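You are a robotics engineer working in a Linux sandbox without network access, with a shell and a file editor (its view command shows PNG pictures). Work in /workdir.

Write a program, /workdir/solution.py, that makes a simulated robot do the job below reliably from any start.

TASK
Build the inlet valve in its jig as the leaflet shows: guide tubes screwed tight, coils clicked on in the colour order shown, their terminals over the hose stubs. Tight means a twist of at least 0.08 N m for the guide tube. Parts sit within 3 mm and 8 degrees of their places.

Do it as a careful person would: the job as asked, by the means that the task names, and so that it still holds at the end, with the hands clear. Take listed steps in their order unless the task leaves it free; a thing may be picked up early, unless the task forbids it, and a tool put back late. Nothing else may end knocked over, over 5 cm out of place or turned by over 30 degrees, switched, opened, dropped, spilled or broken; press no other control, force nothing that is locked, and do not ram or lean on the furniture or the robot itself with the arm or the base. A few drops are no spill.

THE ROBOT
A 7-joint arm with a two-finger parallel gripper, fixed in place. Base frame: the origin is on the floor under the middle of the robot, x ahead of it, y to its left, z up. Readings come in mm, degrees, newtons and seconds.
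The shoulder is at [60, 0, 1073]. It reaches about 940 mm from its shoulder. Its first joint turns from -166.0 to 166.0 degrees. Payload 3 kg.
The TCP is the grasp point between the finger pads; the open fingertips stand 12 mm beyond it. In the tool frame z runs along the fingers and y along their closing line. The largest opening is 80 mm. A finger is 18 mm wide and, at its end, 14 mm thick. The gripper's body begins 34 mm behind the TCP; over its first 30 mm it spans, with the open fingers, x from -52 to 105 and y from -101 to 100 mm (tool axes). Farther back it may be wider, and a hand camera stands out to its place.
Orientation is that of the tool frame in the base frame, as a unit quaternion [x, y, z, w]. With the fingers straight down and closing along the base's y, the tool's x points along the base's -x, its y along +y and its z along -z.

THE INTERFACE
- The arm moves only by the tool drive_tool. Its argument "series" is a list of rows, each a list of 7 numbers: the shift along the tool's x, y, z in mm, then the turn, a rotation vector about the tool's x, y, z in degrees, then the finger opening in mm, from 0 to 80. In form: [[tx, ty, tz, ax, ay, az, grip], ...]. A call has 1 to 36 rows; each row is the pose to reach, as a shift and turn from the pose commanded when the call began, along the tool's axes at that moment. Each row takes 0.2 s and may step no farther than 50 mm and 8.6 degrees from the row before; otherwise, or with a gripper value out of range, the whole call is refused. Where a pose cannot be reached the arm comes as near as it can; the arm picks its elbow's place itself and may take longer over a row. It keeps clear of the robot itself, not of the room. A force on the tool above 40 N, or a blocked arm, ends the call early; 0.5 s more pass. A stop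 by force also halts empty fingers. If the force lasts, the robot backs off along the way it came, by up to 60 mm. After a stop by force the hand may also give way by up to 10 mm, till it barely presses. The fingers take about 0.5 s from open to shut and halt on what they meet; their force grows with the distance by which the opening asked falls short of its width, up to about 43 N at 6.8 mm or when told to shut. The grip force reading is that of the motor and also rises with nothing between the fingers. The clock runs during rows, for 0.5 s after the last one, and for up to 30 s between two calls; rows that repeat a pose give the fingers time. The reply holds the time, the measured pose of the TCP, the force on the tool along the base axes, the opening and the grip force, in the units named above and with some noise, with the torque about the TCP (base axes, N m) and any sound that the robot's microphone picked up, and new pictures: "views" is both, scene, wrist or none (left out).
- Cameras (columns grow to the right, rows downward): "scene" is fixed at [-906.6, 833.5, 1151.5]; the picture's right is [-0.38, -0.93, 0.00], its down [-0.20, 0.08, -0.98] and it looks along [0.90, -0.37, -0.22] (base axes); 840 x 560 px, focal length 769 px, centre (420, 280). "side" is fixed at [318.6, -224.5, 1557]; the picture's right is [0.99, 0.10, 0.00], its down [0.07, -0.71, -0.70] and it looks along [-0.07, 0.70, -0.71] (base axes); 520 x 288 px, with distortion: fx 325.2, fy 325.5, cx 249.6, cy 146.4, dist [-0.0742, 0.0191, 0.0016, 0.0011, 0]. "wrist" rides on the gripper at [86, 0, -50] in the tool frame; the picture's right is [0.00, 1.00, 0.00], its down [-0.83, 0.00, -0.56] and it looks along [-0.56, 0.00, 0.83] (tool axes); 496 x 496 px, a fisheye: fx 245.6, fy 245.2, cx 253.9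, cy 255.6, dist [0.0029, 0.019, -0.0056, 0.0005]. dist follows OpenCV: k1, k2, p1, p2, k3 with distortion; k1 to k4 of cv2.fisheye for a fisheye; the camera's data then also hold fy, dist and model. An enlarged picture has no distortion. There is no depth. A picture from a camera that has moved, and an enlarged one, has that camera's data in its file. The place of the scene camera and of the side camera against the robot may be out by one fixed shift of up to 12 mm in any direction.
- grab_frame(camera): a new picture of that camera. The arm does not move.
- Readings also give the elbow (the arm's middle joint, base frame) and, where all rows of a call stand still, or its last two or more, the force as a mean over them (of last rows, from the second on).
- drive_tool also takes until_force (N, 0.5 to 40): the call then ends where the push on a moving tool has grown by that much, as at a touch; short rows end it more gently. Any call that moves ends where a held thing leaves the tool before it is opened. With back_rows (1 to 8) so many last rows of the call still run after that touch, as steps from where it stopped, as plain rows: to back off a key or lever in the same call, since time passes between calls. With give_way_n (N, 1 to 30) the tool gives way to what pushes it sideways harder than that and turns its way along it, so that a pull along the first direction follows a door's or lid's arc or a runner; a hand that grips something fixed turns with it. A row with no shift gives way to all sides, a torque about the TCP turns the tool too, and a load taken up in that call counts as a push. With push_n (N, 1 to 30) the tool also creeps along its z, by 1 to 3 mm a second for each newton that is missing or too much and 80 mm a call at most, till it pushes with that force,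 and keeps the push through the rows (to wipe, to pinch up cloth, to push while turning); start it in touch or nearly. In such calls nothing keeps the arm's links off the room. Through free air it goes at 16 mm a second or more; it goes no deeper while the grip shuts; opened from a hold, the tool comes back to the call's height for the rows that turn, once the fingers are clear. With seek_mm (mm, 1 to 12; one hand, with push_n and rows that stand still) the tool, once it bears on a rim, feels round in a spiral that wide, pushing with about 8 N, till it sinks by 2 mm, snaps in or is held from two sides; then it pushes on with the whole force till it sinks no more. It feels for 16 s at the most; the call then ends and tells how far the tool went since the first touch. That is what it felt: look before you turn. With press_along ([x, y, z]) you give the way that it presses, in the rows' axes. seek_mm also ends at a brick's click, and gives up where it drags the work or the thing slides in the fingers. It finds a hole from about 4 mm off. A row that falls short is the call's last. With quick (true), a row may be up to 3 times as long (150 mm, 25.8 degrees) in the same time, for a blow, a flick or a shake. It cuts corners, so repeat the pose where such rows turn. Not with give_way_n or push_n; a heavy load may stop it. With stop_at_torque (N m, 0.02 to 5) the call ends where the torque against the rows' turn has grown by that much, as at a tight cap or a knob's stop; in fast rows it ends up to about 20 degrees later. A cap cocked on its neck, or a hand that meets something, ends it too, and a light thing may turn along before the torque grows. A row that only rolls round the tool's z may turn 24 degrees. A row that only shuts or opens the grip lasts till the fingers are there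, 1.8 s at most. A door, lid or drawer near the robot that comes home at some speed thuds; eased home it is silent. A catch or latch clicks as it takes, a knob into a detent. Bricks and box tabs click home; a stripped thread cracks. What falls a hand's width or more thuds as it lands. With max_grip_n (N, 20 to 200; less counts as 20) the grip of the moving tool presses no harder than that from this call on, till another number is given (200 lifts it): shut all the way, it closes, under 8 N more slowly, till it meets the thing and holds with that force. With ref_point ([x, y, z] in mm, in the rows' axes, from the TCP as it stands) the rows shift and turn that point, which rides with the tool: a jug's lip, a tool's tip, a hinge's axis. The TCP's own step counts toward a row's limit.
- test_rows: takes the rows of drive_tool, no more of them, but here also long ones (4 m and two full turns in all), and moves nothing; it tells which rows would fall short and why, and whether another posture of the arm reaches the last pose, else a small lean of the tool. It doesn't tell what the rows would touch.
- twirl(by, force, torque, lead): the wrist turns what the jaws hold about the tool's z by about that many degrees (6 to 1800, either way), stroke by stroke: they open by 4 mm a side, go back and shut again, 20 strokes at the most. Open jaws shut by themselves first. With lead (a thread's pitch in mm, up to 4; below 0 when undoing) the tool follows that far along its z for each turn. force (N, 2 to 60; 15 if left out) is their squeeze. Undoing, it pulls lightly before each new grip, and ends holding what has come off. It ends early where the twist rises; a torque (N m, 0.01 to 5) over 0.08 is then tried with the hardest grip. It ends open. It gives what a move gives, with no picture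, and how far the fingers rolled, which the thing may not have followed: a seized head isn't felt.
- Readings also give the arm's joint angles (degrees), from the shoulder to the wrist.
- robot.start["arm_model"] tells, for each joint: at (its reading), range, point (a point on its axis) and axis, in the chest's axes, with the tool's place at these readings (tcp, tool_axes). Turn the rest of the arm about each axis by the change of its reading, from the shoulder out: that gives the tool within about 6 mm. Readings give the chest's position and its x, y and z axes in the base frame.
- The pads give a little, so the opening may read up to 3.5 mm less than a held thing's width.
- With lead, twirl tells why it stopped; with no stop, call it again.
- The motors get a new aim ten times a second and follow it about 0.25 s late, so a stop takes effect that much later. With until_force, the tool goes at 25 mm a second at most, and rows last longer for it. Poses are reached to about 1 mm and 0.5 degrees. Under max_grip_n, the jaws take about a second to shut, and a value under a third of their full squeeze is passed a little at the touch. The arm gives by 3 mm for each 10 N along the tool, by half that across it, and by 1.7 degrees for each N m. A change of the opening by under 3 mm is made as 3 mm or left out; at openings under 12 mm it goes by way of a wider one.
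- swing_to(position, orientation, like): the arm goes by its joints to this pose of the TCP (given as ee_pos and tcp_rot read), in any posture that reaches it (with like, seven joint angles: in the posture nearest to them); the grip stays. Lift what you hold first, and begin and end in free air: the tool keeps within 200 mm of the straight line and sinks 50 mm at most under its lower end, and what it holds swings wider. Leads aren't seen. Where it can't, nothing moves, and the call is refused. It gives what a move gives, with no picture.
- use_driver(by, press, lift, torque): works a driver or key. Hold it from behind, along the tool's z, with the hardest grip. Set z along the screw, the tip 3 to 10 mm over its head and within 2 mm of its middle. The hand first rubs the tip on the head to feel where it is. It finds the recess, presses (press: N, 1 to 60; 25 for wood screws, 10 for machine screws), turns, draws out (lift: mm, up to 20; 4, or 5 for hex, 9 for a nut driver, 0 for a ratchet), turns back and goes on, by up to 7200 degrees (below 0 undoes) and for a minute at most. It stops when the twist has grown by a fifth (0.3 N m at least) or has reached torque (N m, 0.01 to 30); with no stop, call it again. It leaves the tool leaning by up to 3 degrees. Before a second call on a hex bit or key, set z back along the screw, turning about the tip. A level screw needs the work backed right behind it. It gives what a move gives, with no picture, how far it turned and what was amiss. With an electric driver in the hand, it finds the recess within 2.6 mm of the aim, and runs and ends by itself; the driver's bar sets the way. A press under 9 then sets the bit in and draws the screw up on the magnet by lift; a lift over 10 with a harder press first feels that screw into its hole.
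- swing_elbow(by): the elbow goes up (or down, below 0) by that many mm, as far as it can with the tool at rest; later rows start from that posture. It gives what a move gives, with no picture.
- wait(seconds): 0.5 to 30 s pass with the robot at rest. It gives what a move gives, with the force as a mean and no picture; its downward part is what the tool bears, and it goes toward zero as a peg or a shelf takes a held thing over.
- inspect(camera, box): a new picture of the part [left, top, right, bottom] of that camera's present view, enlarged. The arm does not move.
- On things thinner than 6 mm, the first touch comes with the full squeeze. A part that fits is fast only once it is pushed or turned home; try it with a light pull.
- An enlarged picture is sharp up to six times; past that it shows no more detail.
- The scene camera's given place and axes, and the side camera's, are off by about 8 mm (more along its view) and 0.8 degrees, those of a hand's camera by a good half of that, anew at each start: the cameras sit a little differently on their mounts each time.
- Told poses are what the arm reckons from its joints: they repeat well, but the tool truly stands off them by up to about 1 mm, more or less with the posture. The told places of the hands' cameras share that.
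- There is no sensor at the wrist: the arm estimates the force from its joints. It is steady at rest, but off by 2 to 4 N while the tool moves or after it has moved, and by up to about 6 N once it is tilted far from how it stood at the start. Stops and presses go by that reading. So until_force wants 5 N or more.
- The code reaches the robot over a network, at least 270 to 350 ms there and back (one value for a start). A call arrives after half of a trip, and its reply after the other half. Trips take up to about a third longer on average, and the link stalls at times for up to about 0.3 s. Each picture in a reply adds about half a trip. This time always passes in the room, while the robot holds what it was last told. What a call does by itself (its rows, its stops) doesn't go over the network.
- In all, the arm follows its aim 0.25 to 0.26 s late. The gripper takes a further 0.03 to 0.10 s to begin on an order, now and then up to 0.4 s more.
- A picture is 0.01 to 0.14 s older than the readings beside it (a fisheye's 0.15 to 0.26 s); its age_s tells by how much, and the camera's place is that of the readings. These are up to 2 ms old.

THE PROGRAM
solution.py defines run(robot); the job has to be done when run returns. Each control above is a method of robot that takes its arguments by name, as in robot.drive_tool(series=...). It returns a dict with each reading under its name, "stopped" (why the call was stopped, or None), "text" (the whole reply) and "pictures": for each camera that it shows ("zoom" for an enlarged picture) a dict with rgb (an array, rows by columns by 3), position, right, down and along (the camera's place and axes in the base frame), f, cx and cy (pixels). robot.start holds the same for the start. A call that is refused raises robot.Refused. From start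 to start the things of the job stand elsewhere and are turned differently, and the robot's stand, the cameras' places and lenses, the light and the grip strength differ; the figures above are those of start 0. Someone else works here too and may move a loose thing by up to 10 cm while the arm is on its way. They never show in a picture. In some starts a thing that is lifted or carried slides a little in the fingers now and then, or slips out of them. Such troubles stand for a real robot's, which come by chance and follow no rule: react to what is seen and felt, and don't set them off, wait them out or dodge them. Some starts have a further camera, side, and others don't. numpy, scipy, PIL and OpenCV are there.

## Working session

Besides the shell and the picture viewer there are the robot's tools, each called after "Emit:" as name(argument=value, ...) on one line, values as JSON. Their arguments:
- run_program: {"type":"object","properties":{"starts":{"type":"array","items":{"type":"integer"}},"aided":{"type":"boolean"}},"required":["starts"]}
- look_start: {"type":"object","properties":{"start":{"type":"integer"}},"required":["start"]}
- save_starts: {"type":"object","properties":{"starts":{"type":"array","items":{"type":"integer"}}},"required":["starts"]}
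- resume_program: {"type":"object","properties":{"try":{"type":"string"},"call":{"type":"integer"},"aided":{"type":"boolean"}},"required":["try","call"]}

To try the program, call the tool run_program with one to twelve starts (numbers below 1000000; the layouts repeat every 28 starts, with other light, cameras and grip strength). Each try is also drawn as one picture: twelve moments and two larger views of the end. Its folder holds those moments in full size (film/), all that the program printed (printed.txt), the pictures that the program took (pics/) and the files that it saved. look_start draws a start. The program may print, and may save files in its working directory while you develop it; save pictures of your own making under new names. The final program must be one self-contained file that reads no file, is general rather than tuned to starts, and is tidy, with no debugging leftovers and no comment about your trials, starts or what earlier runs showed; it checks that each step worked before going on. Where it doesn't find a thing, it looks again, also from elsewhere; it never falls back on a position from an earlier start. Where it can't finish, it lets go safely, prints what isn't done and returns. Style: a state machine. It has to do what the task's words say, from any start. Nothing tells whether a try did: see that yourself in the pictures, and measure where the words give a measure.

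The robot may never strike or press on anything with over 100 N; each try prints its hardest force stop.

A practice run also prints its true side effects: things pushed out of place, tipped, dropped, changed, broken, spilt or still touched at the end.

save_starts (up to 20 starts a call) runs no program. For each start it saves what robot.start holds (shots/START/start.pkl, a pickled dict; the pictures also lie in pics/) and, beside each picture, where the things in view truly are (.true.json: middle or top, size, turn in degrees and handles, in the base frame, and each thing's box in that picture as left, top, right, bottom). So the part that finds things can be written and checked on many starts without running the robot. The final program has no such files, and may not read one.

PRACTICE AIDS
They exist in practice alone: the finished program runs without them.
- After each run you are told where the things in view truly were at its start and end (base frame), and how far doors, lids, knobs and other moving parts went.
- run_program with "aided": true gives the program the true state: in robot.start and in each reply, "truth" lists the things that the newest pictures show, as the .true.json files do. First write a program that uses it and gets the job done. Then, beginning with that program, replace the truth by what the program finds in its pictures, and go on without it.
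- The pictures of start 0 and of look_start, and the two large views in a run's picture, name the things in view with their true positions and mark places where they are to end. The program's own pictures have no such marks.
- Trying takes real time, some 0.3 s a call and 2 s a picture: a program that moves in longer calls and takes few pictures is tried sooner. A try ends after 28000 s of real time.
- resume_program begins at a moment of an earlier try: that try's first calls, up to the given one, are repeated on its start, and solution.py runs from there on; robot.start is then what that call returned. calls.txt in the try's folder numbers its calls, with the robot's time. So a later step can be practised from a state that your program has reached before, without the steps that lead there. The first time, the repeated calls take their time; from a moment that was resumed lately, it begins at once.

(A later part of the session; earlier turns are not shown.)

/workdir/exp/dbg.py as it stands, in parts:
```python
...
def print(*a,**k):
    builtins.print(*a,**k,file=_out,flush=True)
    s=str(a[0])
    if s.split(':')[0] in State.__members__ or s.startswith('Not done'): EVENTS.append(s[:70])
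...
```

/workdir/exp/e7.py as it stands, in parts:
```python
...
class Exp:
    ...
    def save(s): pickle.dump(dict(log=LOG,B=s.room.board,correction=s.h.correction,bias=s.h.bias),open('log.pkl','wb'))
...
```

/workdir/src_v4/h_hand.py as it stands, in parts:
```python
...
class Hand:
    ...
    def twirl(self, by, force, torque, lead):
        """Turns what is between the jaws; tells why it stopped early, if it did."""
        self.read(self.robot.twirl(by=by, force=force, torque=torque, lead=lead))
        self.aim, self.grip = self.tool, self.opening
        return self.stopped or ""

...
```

```bash
cd /workdir; cat src/n_skills.py; grep -n twirl runs/036_start219/calls.txt
```

```text
# ---------------------------------------------------------------------------------------------------------------------
# Handling parts
# ---------------------------------------------------------------------------------------------------------------------

TOUCH, HOVER = 6.0, 18.0
TIGHT_TORQUE, THREAD_PITCH, THREAD_RUN = 0.13, 1.5, 4.7
PLACE_TOLERANCE, TURN_TOLERANCE = 2.2, 5.0


@dataclass(eq=False)
class Place:
    """Where a part belongs: its pose on the body.

    The heights over that pose are those at which it enters, can begin to jam, is past all rims and bears.
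    """
    kind: Kind
    colour: str
    frame: np.ndarray
    entry: float
    guided: float
    inside: float = 4.0
    bearing: float = 0.0
    part: Part = None
    fast: bool = False
    right: bool = False
    rechecks: int = 0

    def __str__(self):
        where = "in the inlet" if self.frame[0, 3] == INLET_X else f"on seat {SEAT_XS.index(self.frame[0, 3]) + 1}"
        return " ".join(filter(None, (self.colour, self.kind.name, where)))


def leaflet_steps(colours):
    return [Place(STRAINERS, "yellow", shift(INLET_X, 0, 33.8), 14, 10),
            *(Place(DIAPHRAGMS, None, shift(x, 0, 23.0), 12, 4) for x in SEAT_XS),
            *(Place(PLUNGERS, None, shift(x, 0, 34.0), 10, 5) for x in SEAT_XS),
            *(Place(TUBES, None, shift(x, 0, 26.8), 38, 6.5, 6.5, THREAD_RUN) for x in SEAT_XS),
            *(Place(COILS, colour, shift(x, 0, 46.0), 36, 30, 5.0, 1.0) for x, colour in zip(SEAT_XS, colours))]


class Handler:
    """Takes, carries, sets down and fits parts. While a part is held, the room doesn't list it."""

    def __init__(self, hand, room, planner, eyes):
        self.hand, self.room, self.planner, self.eyes = hand, room, planner, eyes
        self.part = self.held = None
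        self.width, self.firm = 0.0, True

    def hold(self, held):
        self.held = held
        self.planner.load = with_radius(carry(held, self.part.kind.shape.hull[::2]))

    def forget(self):
        """Gives the held part back to the room, where the hand now has it."""
        self.part.frame = self.hand.tool @ self.held
        self.room.parts.append(self.part)
        self.part, self.planner.load, self.hand.least_opening = None, np.zeros((0, 4)), -np.inf

    def approach(self, part, station):
        """Goes to just before a grasp and measures the part again from there."""
        kind = part.kind
        self.hand.set_grip(station.opening)
        self.planner.travel(backed(station.tool, APPROACH), station.posture)
        views = self.eyes.look_twice(part.middle, kind.shape.radius + 12, part)
        frame = refit(kind, part.frame, views)
        if support(kind.shape, frame, views[-1:]) < 0.85 * kind.least_support:
            raise Trouble(f"the {kind.name} isn't where it was")
        part.frame = frame

    def grasp(self, part, move):
        """Closes the fingers on a part."""
        hand, kind, opening = self.hand, part.kind, move.station.opening
        part.frame, grip = move.frame, inverse(move.frame) @ move.station.tool
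        self.approach(part, move.station)
        tool = part.frame @ grip
        if gap(tool, move.station.tool)[0] > 2.5 and self.planner.margins(tool[None], opening, part)[0] < -0.8:
            raise Trouble(f"the {kind.name} has shifted to where this grip has no room")
        hand.glide(backed(tool, APPROACH - 10))
        hand.glide(backed(tool, 5), 5, until_force=10)
        if not hand.stopped:
            hand.glide(tool, 1.5, until_force=TOUCH)
        if gap(hand.tool, tool)[0] > 3:
            raise Trouble(f"the fingers met something on the way to the {kind.name}")
        if hand.stopped:
            hand.glide(backed(hand.tool, 0.6))
        hand.set_grip(0, max_grip_n=28 if kind is TUBES else 40)
        if hand.stopped:
            hand.set_grip(0)
        if not (max(move.width - 4.2, 0.45 * move.width) if move.firm else 1.5) < hand.opening < move.width + 2:
            hand.set_grip(opening)
            raise Trouble(f"the fingers didn't close on the {kind.name} as they should")
        self.room.parts.remove(part)
        self.part, self.width, self.firm = part, hand.opening + 0.6, move.firm
        self.hold(shift(*(inverse(hand.tool) @ tool)[:3, 3] * [1, 0, 1]) @ inverse(grip))
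        hand.least_opening, hand.sounds = 0.4 * hand.opening, []

    def drag(self, part, move):
        """Sets the shut fingertips on a part and draws it along."""
        hand, tool = self.hand, move.station.tool
        hand.set_grip(0)
        self.planner.travel(backed(tool, APPROACH), move.station.posture)
        hand.glide(backed(tool, 7), 5, until_force=10)
        if not hand.stopped:
            hand.glide(backed(tool, -3), 1, until_force=5)
            hand.glide(moved(hand.aim, move.stroke - 1.5 * Z), 2, until_force=12)
        part.frame = moved(part.frame, 0.6 * (hand.tool - tool)[:3, 3] * [1, 1, 0])
        self.back_off()
        hand.set_grip(OPEN)

    def lift(self):
        self.hand.glide(raised(self.hand.aim, LIFT), 12)

    def check_hold(self):
        """Follows a slide of the part in the fingers; tells whether there was one."""
        hand, kind = self.hand, self.part.kind
        view = self.eyes.look(carry(hand.tool @ self.held, kind.shape.middle), kind.shape.radius + 14)
        frame, score = refit_in_hand(kind.shape, hand.tool @ self.held, hand.tool, view)
        if score < 0.7 * kind.least_support:
            hand.glide(hand.aim)
            raise Trouble(f"the {kind.name} doesn't show in the fingers as it should")
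        distance, turned = gap(np.eye(4), inverse(hand.tool) @ frame @ inverse(self.held))
        slid = distance > 1.3 or turned > CLEAR_TURN
        if slid:
            self.hold(inverse(hand.tool) @ frame)
        return slid

    def let_go(self, opening):
        self.forget()
        self.hand.set_grip(opening)
        self.back_off()

    def unclamp(self):
        """Gets the hand clear of whatever it may have closed on."""
        if self.hand.grip < self.hand.opening - 1:
            self.hand.set_grip(self.hand.opening + 4)
        self.back_off()

    def back_off(self):
        self.hand.glide(backed(self.hand.aim, APPROACH), 10, until_force=15)

    def set_down(self, release):
        """Lets the held part go at a free place on the board, at the given tilt."""
        hand, planner, part = self.hand, self.planner, self.part
        for _ in range(5):
            stations = [station for _, station in planner.put_downs(part, self.held, self.width, release)]
            if not stations:
                break
            station = planner.promising(part, self.held, stations)
            try:
                planner.travel(raised(station.tool, LIFT), station.posture)
            except NoWay:
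                continue
            target = station.tool @ self.held
            slid = self.firm and self.check_hold()
            tool = target @ inverse(self.held)
            if slid and (gap(tool, station.tool)[1] > 10 or planner.margins(tool[None], station.opening)[0] < -0.8):
                continue
            hand.glide(raised(tool, LIFT - 10))
            hand.glide(raised(tool, 5), 5, until_force=8)
            if not hand.stopped:
                hand.glide(raised(tool, -5), 1, until_force=5)
            if hand.tool[2, 3] < tool[2, 3] + 8:
                self.let_go(station.opening)
                part.frame = part.kind.toppled(part.frame, self.room.board[2, 3])
                return
            planner.taken_spots.append(target[:3, 3])
            self.lift()
        raise Trouble(f"there is no place to set the {part.kind.name} down")

    def put_away(self):
        """Sets the held part down in any way, standing if it nearly does."""
        hand, kind = self.hand, self.part.kind
        frame = kind.levelled(hand.tool @ self.held)
        _, rest, off = kind.nearest_rest(frame)
        for release in [rest] * (off < 45) + [kind.resting(frame[:3, :3])]:
            try:
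                return self.set_down(release)
            except Dropped:
                raise
            except Trouble as trouble:
                print(f"Setting down: {trouble}")
        hand.glide(raised(hand.aim, self.room.floor(hand.tool[:3, 3]) - hand.tool[2, 3]), 5, until_force=TOUCH)
        self.let_go(self.width + 6)

    def put_body_back(self):
        """Takes the valve body by its inlet and sets it into its jig."""
        hand, room = self.hand, self.room
        grips = np.array([pose(turn(Z * yaw) @ DOWN, (INLET_X, 0, INLET_RIM - 5)) for yaw in (0, 180)])
        k, station = self.planner.at_valve(room.body @ grips, 42)
        hand.set_grip(station.opening)
        self.planner.travel(backed(station.tool, APPROACH), station.posture)
        hand.glide(station.tool, 3, until_force=10)
        if hand.stopped:
            raise Trouble("the fingers met something on the way to the inlet")
        hand.set_grip(0, max_grip_n=40)
        home = room.board @ grips[k]
        for tool in (raised(station.tool, home[2, 3] + 10 - station.tool[2, 3]), raised(home, 10), raised(home, -3)):
            hand.glide(tool, 1, until_force=TOUCH + 1)
        if hand.tool[2, 3] > home[2, 3] + 2:
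            hand.feel(10, 5)
        hand.set_grip(station.opening)
        self.back_off()

    def measure_body(self, views):
        """Follows the valve body's play in its jig, where the pictures show it well enough."""
        body = fit(BODY, self.room.body, views, (2, 1.2, 0.7, 0.5), LEVEL)
        score = support(BODY, body, views)
        if score < 0.2 or not self.room.in_jig(body):
            raise Astray("the valve body isn't where it was")
        if score > 0.35:
            self.room.move_body(body)

    def hover(self, place):
        """Brings the held part over its place; gives the pose on the body that the part is to take."""
        frames = np.array([place.frame @ spin(yaw) for yaw in range(0, 360, place.kind.period or 15)])
        for _ in range(4):
            k, station = self.planner.at_valve(self.room.body @ frames @ inverse(self.held), self.width + 3)
            with suppress(NoWay):
                self.planner.travel(raised(station.tool, place.entry + HOVER), station.posture)
                return frames[k]
        raise Trouble(f"the arm can't bring the {place}")

    def insert(self, place):
        """Puts the held part into its place; tells whether it bears there, and hasn't jammed on the way in."""
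        hand, kind, frame = self.hand, place.kind, self.hover(place)
        for _ in range(3):
            views = self.eyes.look_twice(carry(self.room.body @ frame, [0, 0, -10]), 70)
            for view in views:
                view.blockers.append((kind.shape, view.told @ inverse(MOUNT) @ self.held))
            self.measure_body(views)
            self.check_hold()
            if angle(self.held[:3, 2], -Z) > CLEAR_TURN or abs(inverse(self.held)[2, 3] - kind.top_height) > 7:
                raise Trouble(f"the {kind.name} has slid too far in the fingers")
            tool = self.room.body @ frame @ inverse(self.held)
            hand.sounds.clear()
            hand.glide(raised(tool, place.entry + 5), 5, until_force=10)
            hand.glide(raised(tool, place.bearing - 1.5), 2, until_force=TOUCH + 1)
            if hand.tool[2, 3] - tool[2, 3] > place.inside - 0.7:
                hand.feel(10, 3)
            height = hand.tool[2, 3] - tool[2, 3]
            if height < place.guided:
                return height < place.inside
            hand.glide(raised(hand.aim, place.entry + HOVER - height), 5)
        raise Trouble(f"the {place} doesn't go in")

    def straighten(self, place):
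        """Turns a held part that sits in its place to the heading that it should have, if any."""
        if place.kind.period:
            off = heading((inverse(self.room.body @ place.frame) @ self.hand.tool @ self.held)[:3, 0])
            self.hand.glide(self.hand.aim @ spin(wrap(off, place.kind.period)), stop_at_torque=0.4)

    def press(self, force):
        """Pushes the held part home."""
        self.hand.glide(raised(self.hand.aim, -0.6 * force), 1.0, until_force=force)

    def tighten(self):
        """Screws the held tube in and lets it go; tells whether the twist reached the torque."""
        hand = self.hand
        hand.glide(raised(hand.tool, -1.5), 1.0, until_force=TOUCH)
        self.forget()
        tight = any("torque asked for" in hand.twirl(720, 15, TIGHT_TORQUE, THREAD_PITCH) for _ in range(3))
        self.unclamp()
        return tight

    def misfit(self, place, views):
        """Takes the pose of a place's part from pictures; gives its distance and angle from where it belongs."""
        self.measure_body(views)
        part, target = place.part, self.room.body @ place.frame
        frame, credit = Recogniser(part, views, self.room).seated(target)
        part.seen = credit > 0.85 * part.kind.least_support
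        if not part.seen:
            return np.inf, np.inf
        part.frame = frame
        turned = wrap(heading((inverse(target) @ frame)[:3, 0]), part.kind.period) if part.kind.period else 0
        return gap(frame, target)[0], np.hypot(angle(frame[:3, 2], Z), turned)


480:480 919.9 s twirl
481:481 953.9 s twirl
509:509 1010.5 s twirl
613:613 1259.7 s twirl
614:614 1293.4 s twirl
713:713 1518.0 s twirl
714:714 1553.0 s twirl
```

```bash
cd /workdir; for d in runs/035_* runs/036_*; do echo $d $(grep -c twirl $d/calls.txt) $(cmp $d/solution.py solution.py && echo same); done; ls runs/036_start219/pics | head -8; ls runs/036_start219/pics | wc -l; cat runs/036_start219/printed.txt
```

```text
runs/035_start205 6 same
runs/035_start206 6 same
runs/035_start207 6 same
runs/035_start210 6 same
runs/035_start211 6 same
runs/035_start213 6 same
runs/036_start214 6 same
runs/036_start217 6 same
runs/036_start218 6 same
runs/036_start219 7 same
runs/036_start220 6 same
runs/036_start226 6 same
000_scene.json
000_scene.png
000_side.json
000_side.png
000_wrist.json
000_wrist.png
005_zoom.json
005_zoom.png
438
VERIFY: the guide tube on seat 1 doesn't sit right
VERIFY: the valve body isn't where it was
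The inlet valve is built.
```

```bash
cd /workdir; sed -n 476,545p runs/036_start219/calls.txt | tr '\n' ';'; ls runs/036_start219/pics | grep png | awk -F_ '$1>=470 && $1<=545' | tr '\n' ' '
```

```text
476 864.6 s inspect;477 866.5 s drive_tool;478 871.3 s drive_tool;479 872.3 s drive_tool;480 919.9 s twirl;481 953.9 s twirl;482 956.5 s drive_tool;483 959.8 s drive_tool;484 961.1 s wait;485 961.4 s inspect;486 964.8 s drive_tool;487 966.1 s wait;488 966.5 s inspect;489 970.4 s drive_tool;490 972.2 s swing_to;491 973.5 s wait;492 973.9 s inspect;493 976.4 s swing_to;494 977.8 s wait;495 978.1 s inspect;496 980.4 s drive_tool;497 982.0 s swing_to;498 985.2 s drive_tool;499 986.6 s wait;500 987.0 s inspect;501 990.4 s drive_tool;502 991.7 s wait;503 992.0 s inspect;504 993.4 s drive_tool;505 995.5 s drive_tool;506 997.1 s drive_tool;507 998.4 s drive_tool;508 999.7 s drive_tool;509 1010.5 s twirl;510 1013.2 s drive_tool;511 1016.4 s drive_tool;512 1017.7 s wait;513 1018.0 s inspect;514 1021.4 s drive_tool;515 1022.8 s wait;516 1023.1 s inspect;517 1026.2 s drive_tool;518 1027.6 s drive_tool;519 1029.5 s swing_to;520 1030.9 s wait;521 1031.2 s inspect;522 1034.2 s swing_to;523 1035.5 s wait;524 1035.9 s inspect;525 1041.5 s swing_to;526 1042.9 s wait;527 1043.2 s inspect;528 1047.7 s drive_tool;529 1049.0 s swing_to;530 1052.5 s swing_to;531 1056.3 s drive_tool;532 1057.5 s drive_tool;533 1059.3 s drive_tool;534 1060.9 s drive_tool;535 1063.3 s drive_tool;536 1069.3 s drive_tool;537 1070.5 s drive_tool;538 1073.1 s drive_tool;539 1074.3 s drive_tool;540 1076.3 s swing_to;541 1077.7 s wait;542 1078.1 s inspect;543 1081.1 s swing_to;544 1082.4 s wait;545 1082.7 s inspect;472_zoom.png 478_zoom.png 481_zoom.png 491_zoom.png 494_zoom.png 502_zoom.png 505_zoom.png 510_zoom.png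 513_zoom.png 524_zoom.png 527_zoom.png 528_zoom.png 538_zoom.png 541_zoom.png 
```

```bash
cd /workdir; python3 -c "
from PIL import Image
import glob
fs=[f'runs/036_start219/pics/{n}_zoom.png' for n in (478,481,491,494,502,505,510,513,524,527,528,538)]
ims=[Image.open(f).resize((400,400)) for f in fs]
W=Image.new('RGB',(1600,1200))
for i,m in enumerate(ims): W.paste(m,(i%4*400,i//4*400))
W.save('tmp/m219.png')"
```

```text
(no output)
```

View /workdir/tmp/m219.png

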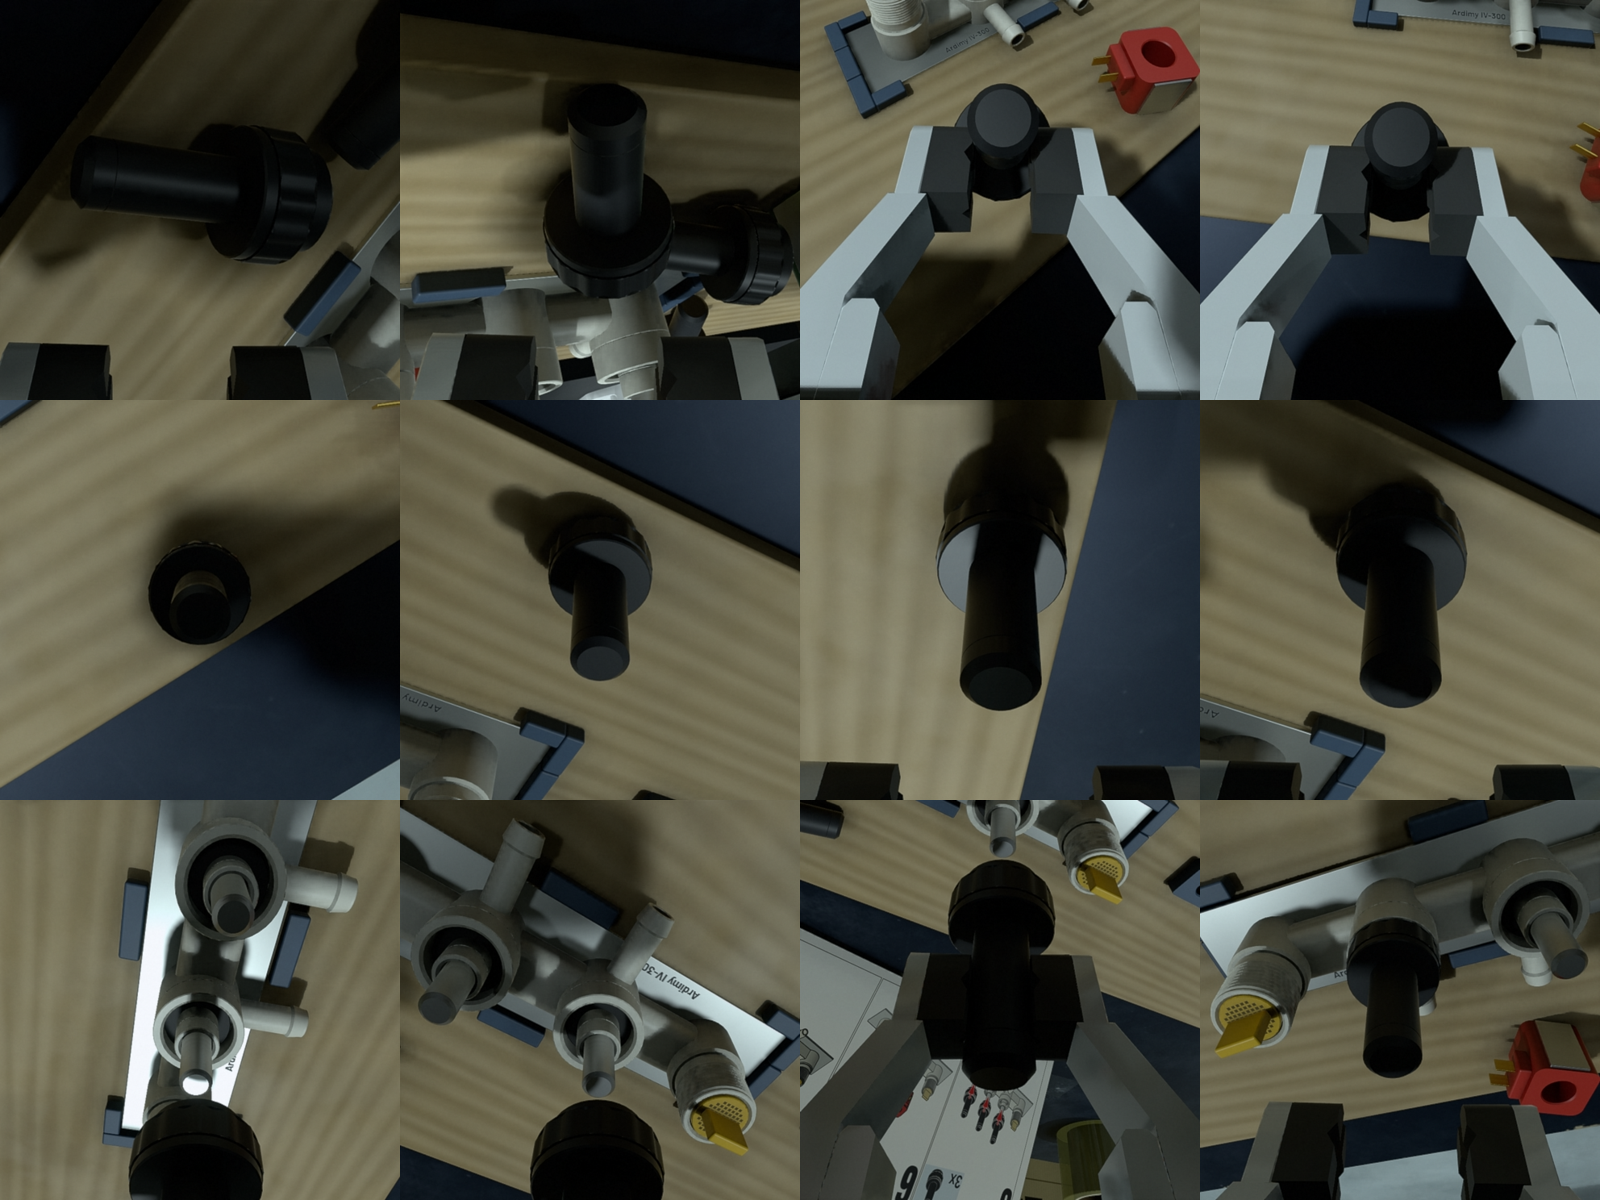

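```bash
cd /workdir; cat > tmp/mont.py <<'E'
import sys,glob,os
from PIL import Image, ImageDraw
d,a,b,out=sys.argv[1],int(sys.argv[2]),int(sys.argv[3]),sys.argv[4]
fs=[f for f in sorted(glob.glob(d+'/pics/*.png'),key=lambda f:int(os.path.basename(f).split('_')[0])) if a<=int(os.path.basename(f).split('_')[0])<=b][:20]
S=320
W=Image.new('RGB',(5*S,((len(fs)+4)//5)*S))
for i,f in enumerate(fs):
    m=Image.open(f).convert('RGB').resize((S,S)); ImageDraw.Draw(m).text((3,3),os.path.basename(f),fill=(255,255,0)); W.paste(m,(i%5*S,i//5*S))
W.save(out)
E
python3 tmp/mont.py runs/036_start219 538 610 tmp/m219.png
```

```text
(no output)
```

View /workdir/tmp/m219.png

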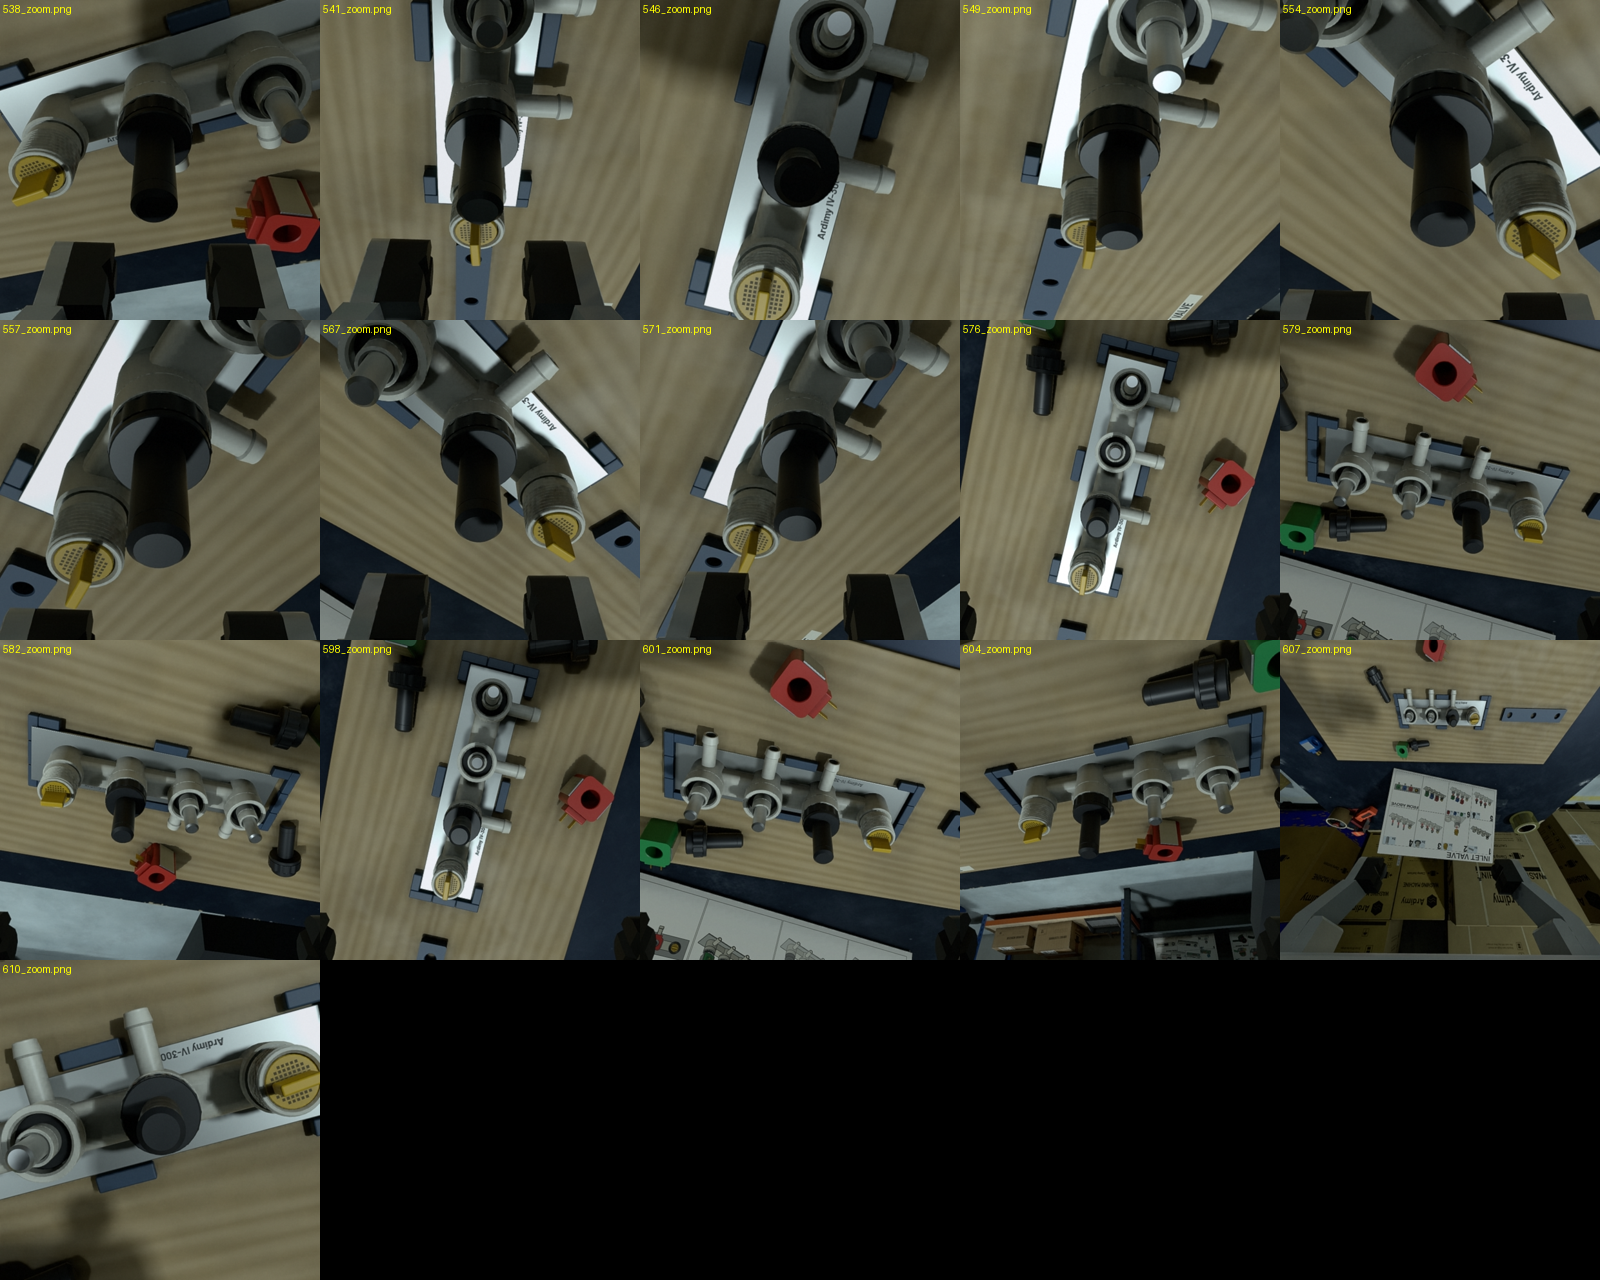

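```bash
cd /workdir; python3 -c "
from PIL import Image
fs=[f'runs/036_start219/pics/{n}_zoom.png' for n in (576,579,582,598,601,604)]
ims=[Image.open(f).resize((600,600)) for f in fs]
W=Image.new('RGB',(1800,1200))
for i,m in enumerate(ims): W.paste(m,(i%3*600,i//3*600))
W.save('tmp/m219.png')"; sed -n 1,135p src/h_hand.py
```

```text
# ---------------------------------------------------------------------------------------------------------------------
# The robot
# ---------------------------------------------------------------------------------------------------------------------

CAMERA_LEAN = 34.19
MOUNT = pose(turn(Y * -CAMERA_LEAN) @ turn(Z * 90), (86.0, 0.0, -50.2))
OPEN = 80.0


class Trouble(Exception):
    """A step did not work."""


class NoWay(Trouble):
    """The arm did not get to a pose; another one may do."""


class Dropped(Trouble):
    """The held part has left the fingers."""


class Astray(Trouble):
    """The valve body doesn't show in its jig."""


def finger_blockers(opening):
    """The hand as the hand camera sees it."""
    fingers = [block((-9.5, 9.5), sorted((side * (opening / 2 + a), side * (opening / 2 + b))), zs)
               for side in (-1, 1) for a, b, zs in ((-0.5, 15, (-6, 12.5)), (7, 21, (-16, -6)), (9, 26, (-34, -16)))]
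    return Shape(*fingers, block((-21, 21), (-102, 102), (-90, -33)), step=100)


class Hand:
    """The robot's controls, with all poses in the frame of the hand camera's pictures."""

    def __init__(self, robot):
        self.robot = robot
        self.kinematics = Kinematics(robot.start)
        self.lens = View(robot.start["pictures"]["wrist"])
        self.correction = np.eye(4)
        self.biases = [np.zeros(3)]
        self.grip, self.least_opening, self.sounds = OPEN, -np.inf, []
        self.read(robot.start)
        self.aim = self.tool

    @property
    def bias(self):
        """The steady difference between the tool's place in the pictures and in the readings."""
        return np.mean(self.biases[1:][-20:] or self.biases, 0)

    @property
    def camera(self):
        return MOUNT @ self.correction

    def read(self, reply):
        self.reply = reply
        self.reading = np.array(reply["ee_pos"], float)
        self.tool = pose(Rotation.from_quat(reply["tcp_rot"]).as_matrix(), self.reading + self.bias)
        self.posture = np.array(reply["joint angles"], float)
        self.opening = reply["opening"]
        self.stopped = reply["stopped"]
        if reply.get("heard"):
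            self.sounds.append(reply["heard"])

    def look(self, point, radius):
        """An enlarged hand-camera picture that spans the given radius around a point, taken at rest."""
        if self.reading is not None:
            self.read(self.robot.wait(seconds=0.5))
            self.check_grip()
        lens = self.lens
        lens.frame = self.tool @ self.camera
        half = lens.focal[0] * np.arctan2(radius, np.linalg.norm(point - lens.eye))
        half = np.clip(half, lens.size.max() / 12, lens.size.min() / 2)
        middle = np.clip(lens.project(point), half, lens.size - half)
        reply = self.robot.inspect(camera="wrist", box=[*(middle - half).tolist(), *(middle + half).tolist()])
        view = View(reply["pictures"]["zoom"], self.correction)
        told = view.told @ inverse(MOUNT)
        self.tool = pose(Rotation.from_matrix(told[:3, :3]).as_matrix(), told[:3, 3])
        if self.reading is not None:
            self.biases.append(self.tool[:3, 3] - self.reading)
            self.reading = None
        view.blockers = [(finger_blockers(self.opening), self.tool)]
        return view

    def aimed(self, point, distance, yaw, pitch):
        """The tool pose whose camera looks at a point, toward the yaw's heading and pitched up from straight down."""
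        rotation = turn(Z * yaw) @ turn(Y * (CAMERA_LEAN - pitch)) @ DOWN
        return pose(rotation, point - rotation @ (self.camera[:3, 3] + distance * self.camera[:3, 2]))

    def swing(self, tool, posture):
        """Goes by the joints; tells whether the robot took the order."""
        try:
            self.read(self.robot.swing_to(position=(tool[:3, 3] - self.bias).tolist(), like=posture.tolist(),
                                          orientation=Rotation.from_matrix(tool[:3, :3]).as_quat().tolist()))
        except self.robot.Refused:
            return False
        self.arrive(tool)
        return True

    def glide(self, tool, step=20.0, **options):
        """Goes in a straight line, in rows of at most step mm."""
        change = inverse(self.aim) @ tool
        row = np.r_[change[:3, 3], rotvec(change[:3, :3])]
        count = int(np.clip(np.ceil(max(np.linalg.norm(row[:3]) / step, np.linalg.norm(row[3:]) / 6)), 1, 36))
        rows = [[*(row * k / count).tolist(), float(self.grip)] for k in range(1, count + 1)]
        self.read(self.robot.drive_tool(series=rows, **options))
        self.arrive(tool)

    def arrive(self, tool):
        """Rows count from the commanded pose, which after a stop is where the tool stands."""
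        self.aim = self.tool if self.stopped else tool
        self.check_grip()

    def check_grip(self):
        if self.opening < self.least_opening:
            self.least_opening = -np.inf
            raise Dropped("the part slipped out of the fingers")

    def feel(self, push, reach):
        """Feels for a hole under the held part and pushes it in."""
        self.read(self.robot.drive_tool(series=[[0.0] * 6 + [self.grip]] * 3, push_n=push, seek_mm=reach))
        self.arrive(self.tool)

    def twirl(self, by, force, torque, lead):
        """Turns what is between the jaws; tells why it stopped early, if it did."""
        self.read(self.robot.twirl(by=by, force=force, torque=torque, lead=lead))
        self.aim, self.grip = self.tool, self.opening
        return self.stopped or ""

    def set_grip(self, opening, **options):
        self.grip = float(np.clip(opening, 0, OPEN))
        self.read(self.robot.drive_tool(series=[[0.0] * 6 + [self.grip]], **options))
        self.arrive(self.aim)
```

View /workdir/tmp/m219.png

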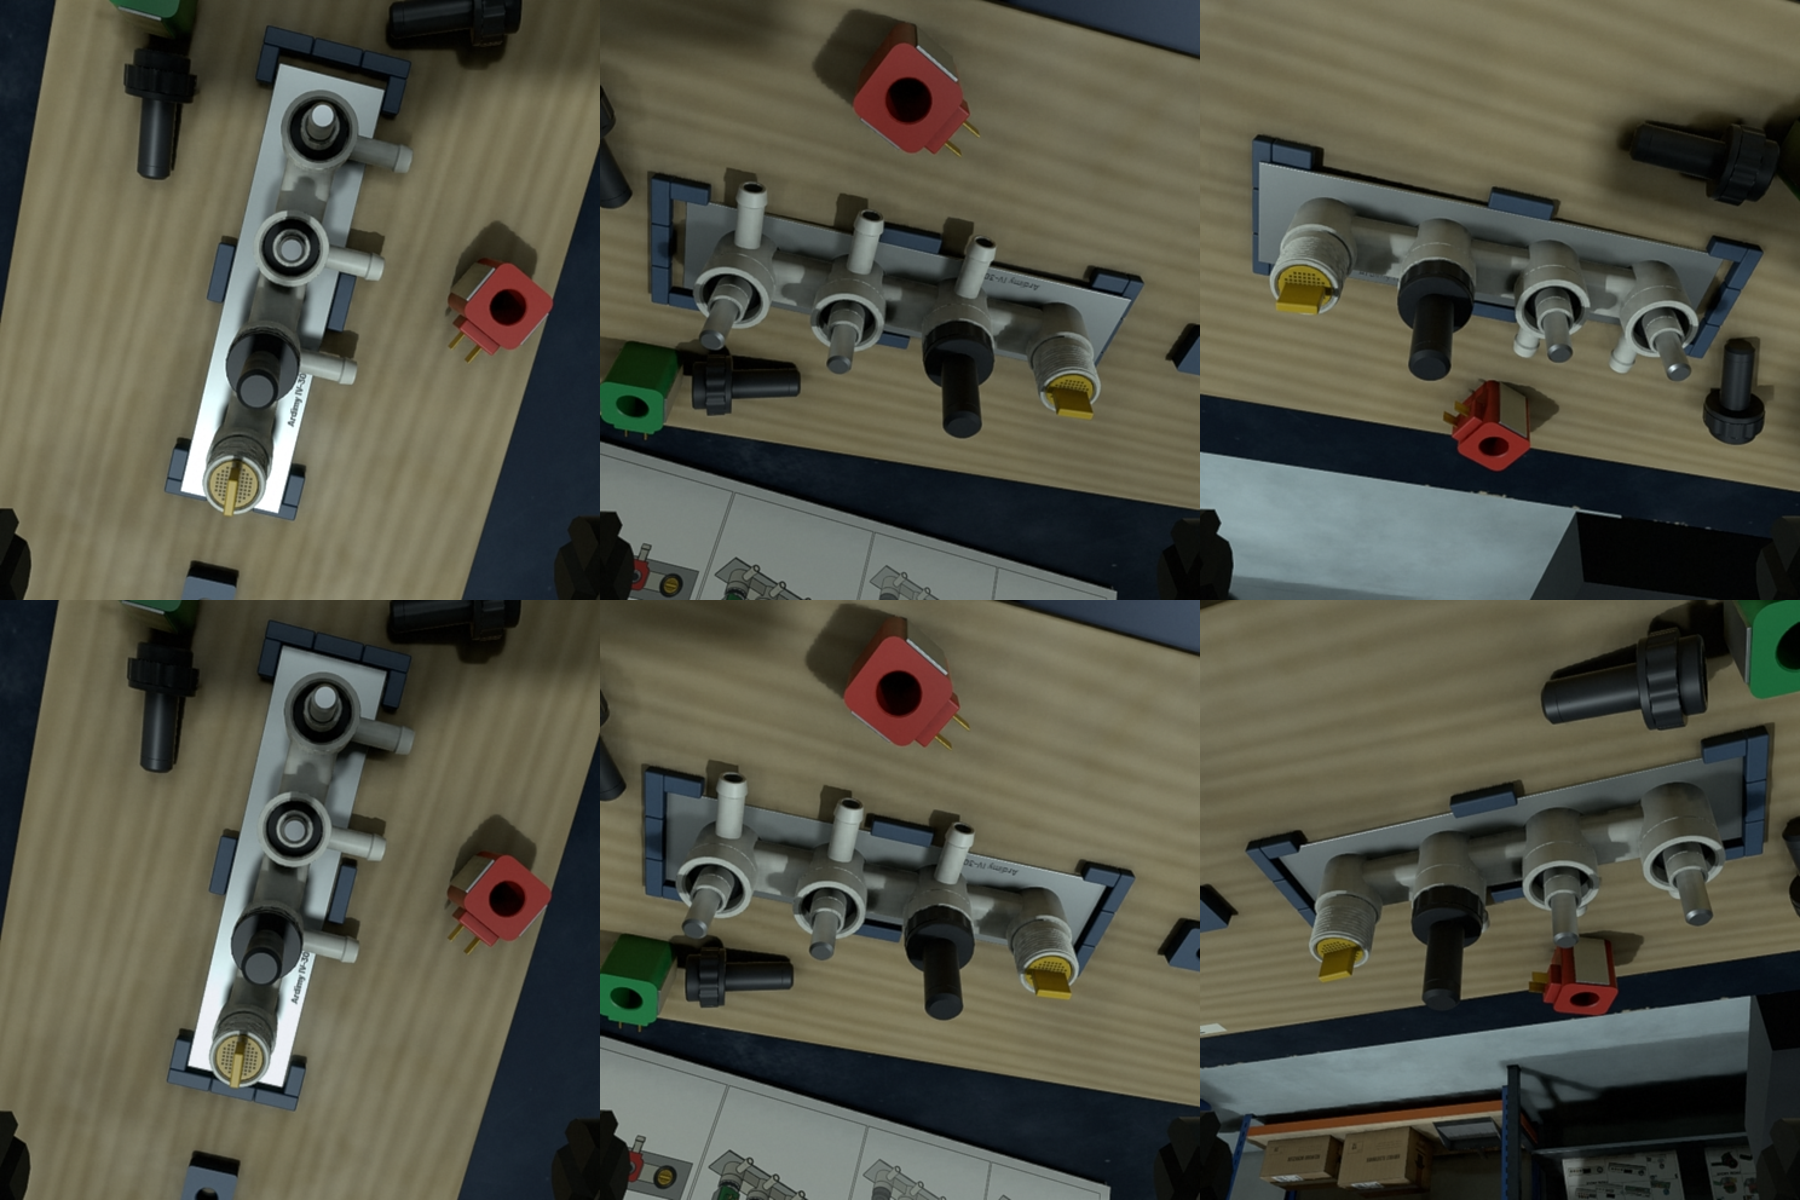

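```bash
cd /workdir; cp solution.py tmp/final_v5.py; cp -r src src_v5; cat > solution.py <<'E'
import numpy as np
def show(tag, r, robot):
    print(tag, {k: r.get(k) for k in ("ee_pos","tcp_rot","ft_force","torque","opening","grip_force","stopped")})
    print("   text:", r["text"][:700].replace("\n"," | ") if "twirl" in tag else "")
    g = robot.grab_frame(camera="wrist")
    for t in g.get("truth", []) if isinstance(g.get("truth"), list) else [g.get("truth")]:
        s = str(t)
        if "body" in s or "guide" in s: print("    ", s[:260])
def run(robot):
    show("start", robot.start, robot)
    for i in range(2):
        r = robot.twirl(by=720, force=15, torque=0.13, lead=1.5)
        show("twirl", r, robot)
    r = robot.drive_tool(series=[[0,0,-10*k,0,0,0,r["opening"]] for k in range(1,5)], until_force=15)
    show("back", r, robot)
E
```

```text
(no output)
```

Emit:
resume_program(try="036_start219", call=479, aided=true)

```text
start 219: the program ran to its end; ended at 959 s after 7 calls; force stops 0; side effects: none; picture: runs/037_start219/film.png
truly, at the start (base frame, mm): diaphragm middle [511.0, 603.0, 764.0], turned 150.0 degrees; plunger middle [405.0, 654.0, 768.0], turned 84.0 degrees; diaphragm middle [303.0, 472.0, 750.0], turned 124.0 degrees; plunger middle [488.0, 556.0, 768.0], turned -90.0 degrees; diaphragm middle [544.0, 428.0, 764.0], turned 134.0 degrees; plunger middle [510.0, 405.0, 768.0], turned -2.0 degrees; inlet strainer middle [472.0, 481.0, 767.0], turned -138.0 degrees; guide tube middle [558.0, 342.0, 767.0], turned 24.0 degrees; red coil middle [355.0, 339.0, 769.0], turned 155.0 degrees; guide tube middle [519.0, 287.0, 767.0], turned 92.0 degrees; blue coil middle [537.0, -42.0, 756.0], turned 38.0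 degrees; guide tube middle [405.0, 216.0, 767.0], turned 16.0 degrees; green coil middle [540.0, 235.0, 769.0], turned 89.0 degrees
truly, at the end (base frame, mm): diaphragm middle [451.0, 275.0, 786.0], turned 155.0 degrees; plunger middle [451.0, 275.0, 802.0], turned 121.0 degrees; diaphragm middle [450.0, 325.0, 786.0], turned 84.0 degrees; plunger middle [451.0, 325.0, 802.0], turned -63.0 degrees; diaphragm middle [451.0, 375.0, 786.0], turned 144.0 degrees; inlet strainer middle [450.0, 425.0, 801.0], turned -92.0 degrees; guide tube middle [451.0, 375.0, 808.0], turned -137.0 degrees; red coil middle [355.0, 339.0, 769.0], turned 155.0 degrees; guide tube middle [521.0, 287.0, 767.0], turned 59.0 degrees; blue coil middle [537.0, -42.0, 756.0], turned 38.0 degrees; guide tube middle [405.0, 214.0, 767.0], turned -16.0 degrees; green coil middle [540.0, 235.0, 769.0], turned 89.0 degrees; inlet valve body middle [442.0, 350.0, 778.0], turned -90.0 degrees; inlet valve board middle [450.0, 350.0, 751.0], turned -90.0 degrees; inlet valve leaflet middle [750.0, 363.0, 873.0], turned -103.0 degrees
truly, parts that move: orange gun brake knob turns from 0 (shut) to 180 (open) degrees: 0 at the start, 0 to 0 on the way, 0 at the end; orange gun hub turns from 0 (shut) to 360 (open) degrees: -0 at the start, -0 to -0 on the way, -0 at the end
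], 'yaw': 59.0, 'tilt': 102, 'foot_top_z': [744.0, 790.0]}
     {'name': 'guide tube', 'centre': [405.0, 214.0, 767.0], 'size': [31.0, 31.0, 54.0], 'yaw': -16.0, 'tilt': 102, 'foot_top_z': [744.0, 790.0]}
     {'name': 'inlet valve body', 'centre': [442.0, 350.0, 778.0], 'size': [210.0, 68.0, 48.0], 'yaw': -90.0, 'tilt': 0, 'foot_top_z': [754.0, 802.0]}
twirl {'ee_pos': [449.7, 374.1, 822.7], 'tcp_rot': [0.716, -0.698, 0.005, -0.003], 'ft_force': [0.5, -1.9, 1.4], 'torque': [0.18, -0.04, -0.08], 'opening': 24.5, 'grip_force': 0.1, 'stopped': 'the twist at the wrist rose to the torque asked for'}
   text: t: 955.2 | ee_pos: [449.7, 374.1, 822.7] | tcp_rot: [0.716, -0.698, 0.005, -0.003] | ft_force: [0.5, -1.9, 1.4] | mean force: [0.57, -1.61, 1.47] | torque: [0.18, -0.04, -0.08] | opening: 24.5 | grip_force: 0.1 | joint angles: [32.7, 23.5, 10.4, 129.2, -10.3, 27.6, -40.1] | elbow: [221.1, 121.1, 1329.9] | chest position: [0.0, 0.1, 1072.9] | chest axes: [[1.0, 0.0, 0.0], [0.0, 1.0, 0.0], [0.0, 0.0, 1.0]] | fingers rolled: 355.0 | strokes: 5 | stopped: the twist at the wrist rose to the torque asked for
     {'name': 'guide tube', 'centre': [451.0, 375.0, 808.0], 'size': [31.0, 31.0, 54.0], 'yaw': -137.0, 'tilt': 0, 'foot_top_z': [781.0, 835.0]}
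     {'name': 'guide tube', 'centre': [521.0, 287.0, 767.0], 'size': [31.0, 31.0, 54.0], 'yaw': 59.0, 'tilt': 102, 'foot_top_z': [744.0, 790.0]}
     {'name': 'guide tube', 'centre': [405.0, 214.0, 767.0], 'size': [31.0, 31.0, 54.0], 'yaw': -16.0, 'tilt': 102, 'foot_top_z': [744.0, 790.0]}
     {'name': 'inlet valve body', 'centre': [442.0, 350.0, 778.0], 'size': [210.0, 68.0, 48.0], 'yaw': -90.0, 'tilt': 0, 'foot_top_z': [754.0, 802.0]}
back {'ee_pos': [449.2, 373.9, 862.9], 'tcp_rot': [0.716, -0.698, 0.005, -0.003], 'ft_force': [1.5, -0.5, 1.8], 'torque': [0.05, 0.11, -0.08], 'opening': 24.5, 'grip_force': 0.1, 'stopped': None}
   text: 
     {'name': 'guide tube', 'centre': [451.0, 375.0, 808.0], 'size': [31.0, 31.0, 54.0], 'yaw': -137.0, 'tilt': 0, 'foot_top_z': [781.0, 835.0]}
     {'name': 'guide tube', 'centre': [521.0, 287.0, 767.0], 'size': [31.0, 31.0, 54.0], 'yaw': 59.0, 'tilt': 102, 'foot_top_z': [744.0, 790.0]}
     {'name': 'guide tube', 'centre': [405.0, 214.0, 767.0], 'size': [31.0, 31.0, 54.0], 'yaw': -16.0, 'tilt': 102, 'foot_top_z': [744.0, 790.0]}
     {'name': 'inlet valve body', 'centre': [442.0, 350.0, 778.0], 'size': [210.0, 68.0, 48.0], 'yaw': -90.0, 'tilt': 0, 'foot_top_z': [754.0, 802.0]}
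```

```bash
cd /workdir; cat > solution.py <<'E'
import numpy as np
def show(tag, r, robot):
    print(tag, {k: r.get(k) for k in ("ee_pos","ft_force","torque","opening","stopped")}, r["text"][-160:].replace("\n"," | "))
    g = robot.grab_frame(camera="wrist")
    for t in g.get("truth", []):
        if "body" in t["name"] or "guide" in t["name"] and t["tilt"] < 50: print("    ", t["name"], t["centre"], t["yaw"], t["tilt"])
def run(robot):
    r = robot.start
    show("start", r, robot)
    r = robot.drive_tool(series=[[0,0,-10*k,0,0,0,r["opening"]] for k in range(1,5)], until_force=15)
    show("back", r, robot)
E
```

```text
(no output)
```

Emit:
resume_program(try="036_start219", call=481, aided=true)

```text
start 219: the program ran to its end; ended at 957 s after 3 calls; force stops 0; side effects: none; picture: runs/038_start219/film.png
truly, at the start (base frame, mm): diaphragm middle [511.0, 603.0, 764.0], turned 150.0 degrees; plunger middle [405.0, 654.0, 768.0], turned 84.0 degrees; diaphragm middle [303.0, 472.0, 750.0], turned 124.0 degrees; plunger middle [488.0, 556.0, 768.0], turned -90.0 degrees; diaphragm middle [544.0, 428.0, 764.0], turned 134.0 degrees; plunger middle [510.0, 405.0, 768.0], turned -2.0 degrees; inlet strainer middle [472.0, 481.0, 767.0], turned -138.0 degrees; guide tube middle [558.0, 342.0, 767.0], turned 24.0 degrees; red coil middle [355.0, 339.0, 769.0], turned 155.0 degrees; guide tube middle [519.0, 287.0, 767.0], turned 92.0 degrees; blue coil middle [537.0, -42.0, 756.0], turned 38.0 degrees; guide tube middle [405.0, 216.0, 767.0], turned 16.0 degrees; green coil middle [540.0, 235.0, 769.0], turned 89.0 degrees
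truly, at the end (base frame, mm): diaphragm middle [449.0, 279.0, 788.0], turned 158.0 degrees; plunger middle [449.0, 279.0, 803.0], turned 125.0 degrees; diaphragm middle [449.0, 329.0, 789.0], turned 88.0 degrees; plunger middle [450.0, 328.0, 805.0], turned -58.0 degrees; inlet strainer middle [450.0, 429.0, 808.0], turned -80.0 degrees; guide tube middle [450.0, 378.0, 813.0], turned -136.0 degrees; red coil middle [355.0, 339.0, 769.0], turned 155.0 degrees; guide tube middle [521.0, 287.0, 767.0], turned 59.0 degrees; blue coil middle [537.0, -42.0, 756.0], turned 38.0 degrees; guide tube middle [405.0, 214.0, 767.0], turned -16.0 degrees; green coil middle [540.0, 235.0, 769.0], turned 89.0 degrees; inlet valve body middle [441.0, 354.0, 782.0], turned -90.0 degrees; inlet valve board middle [450.0, 350.0, 751.0], turned -90.0 degrees; inlet valve leaflet middle [750.0, 363.0, 873.0], turned -103.0 degrees
start {'ee_pos': [449.5, 373.8, 823.9], 'ft_force': [-0.8, -1.5, 4.3], 'torque': [0.11, -0.05, 0.06], 'opening': 24.1, 'stopped': 'the twist at the wrist rose to the torque asked for'} t axes: [[1.0, 0.0, 0.0001], [0.0, 1.0, 0.0], [-0.0001, 0.0, 1.0]] | fingers rolled: 355.0 | strokes: 5 | stopped: the twist at the wrist rose to the torque asked for
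     guide tube [454.0, 375.0, 810.0] -136.0 3
     inlet valve body [443.0, 350.0, 780.0] -90.0 3
back {'ee_pos': [449.9, 373.4, 863.2], 'ft_force': [1.4, -0.7, 0.7], 'torque': [0.15, -0.04, 0.0], 'opening': 24.3, 'stopped': None} 8] | joints allow a turn about the tool's z of: [200.0, -200.0] | chest position: [0.0, 0.1, 1072.9] | chest axes: [[1.0, 0.0, 0.0], [0.0, 1.0, 0.0], [0.0, 0.0, 1.0]]
     guide tube [450.0, 378.0, 813.0] -136.0 2
     inlet valve body [441.0, 354.0, 782.0] -90.0 2
```

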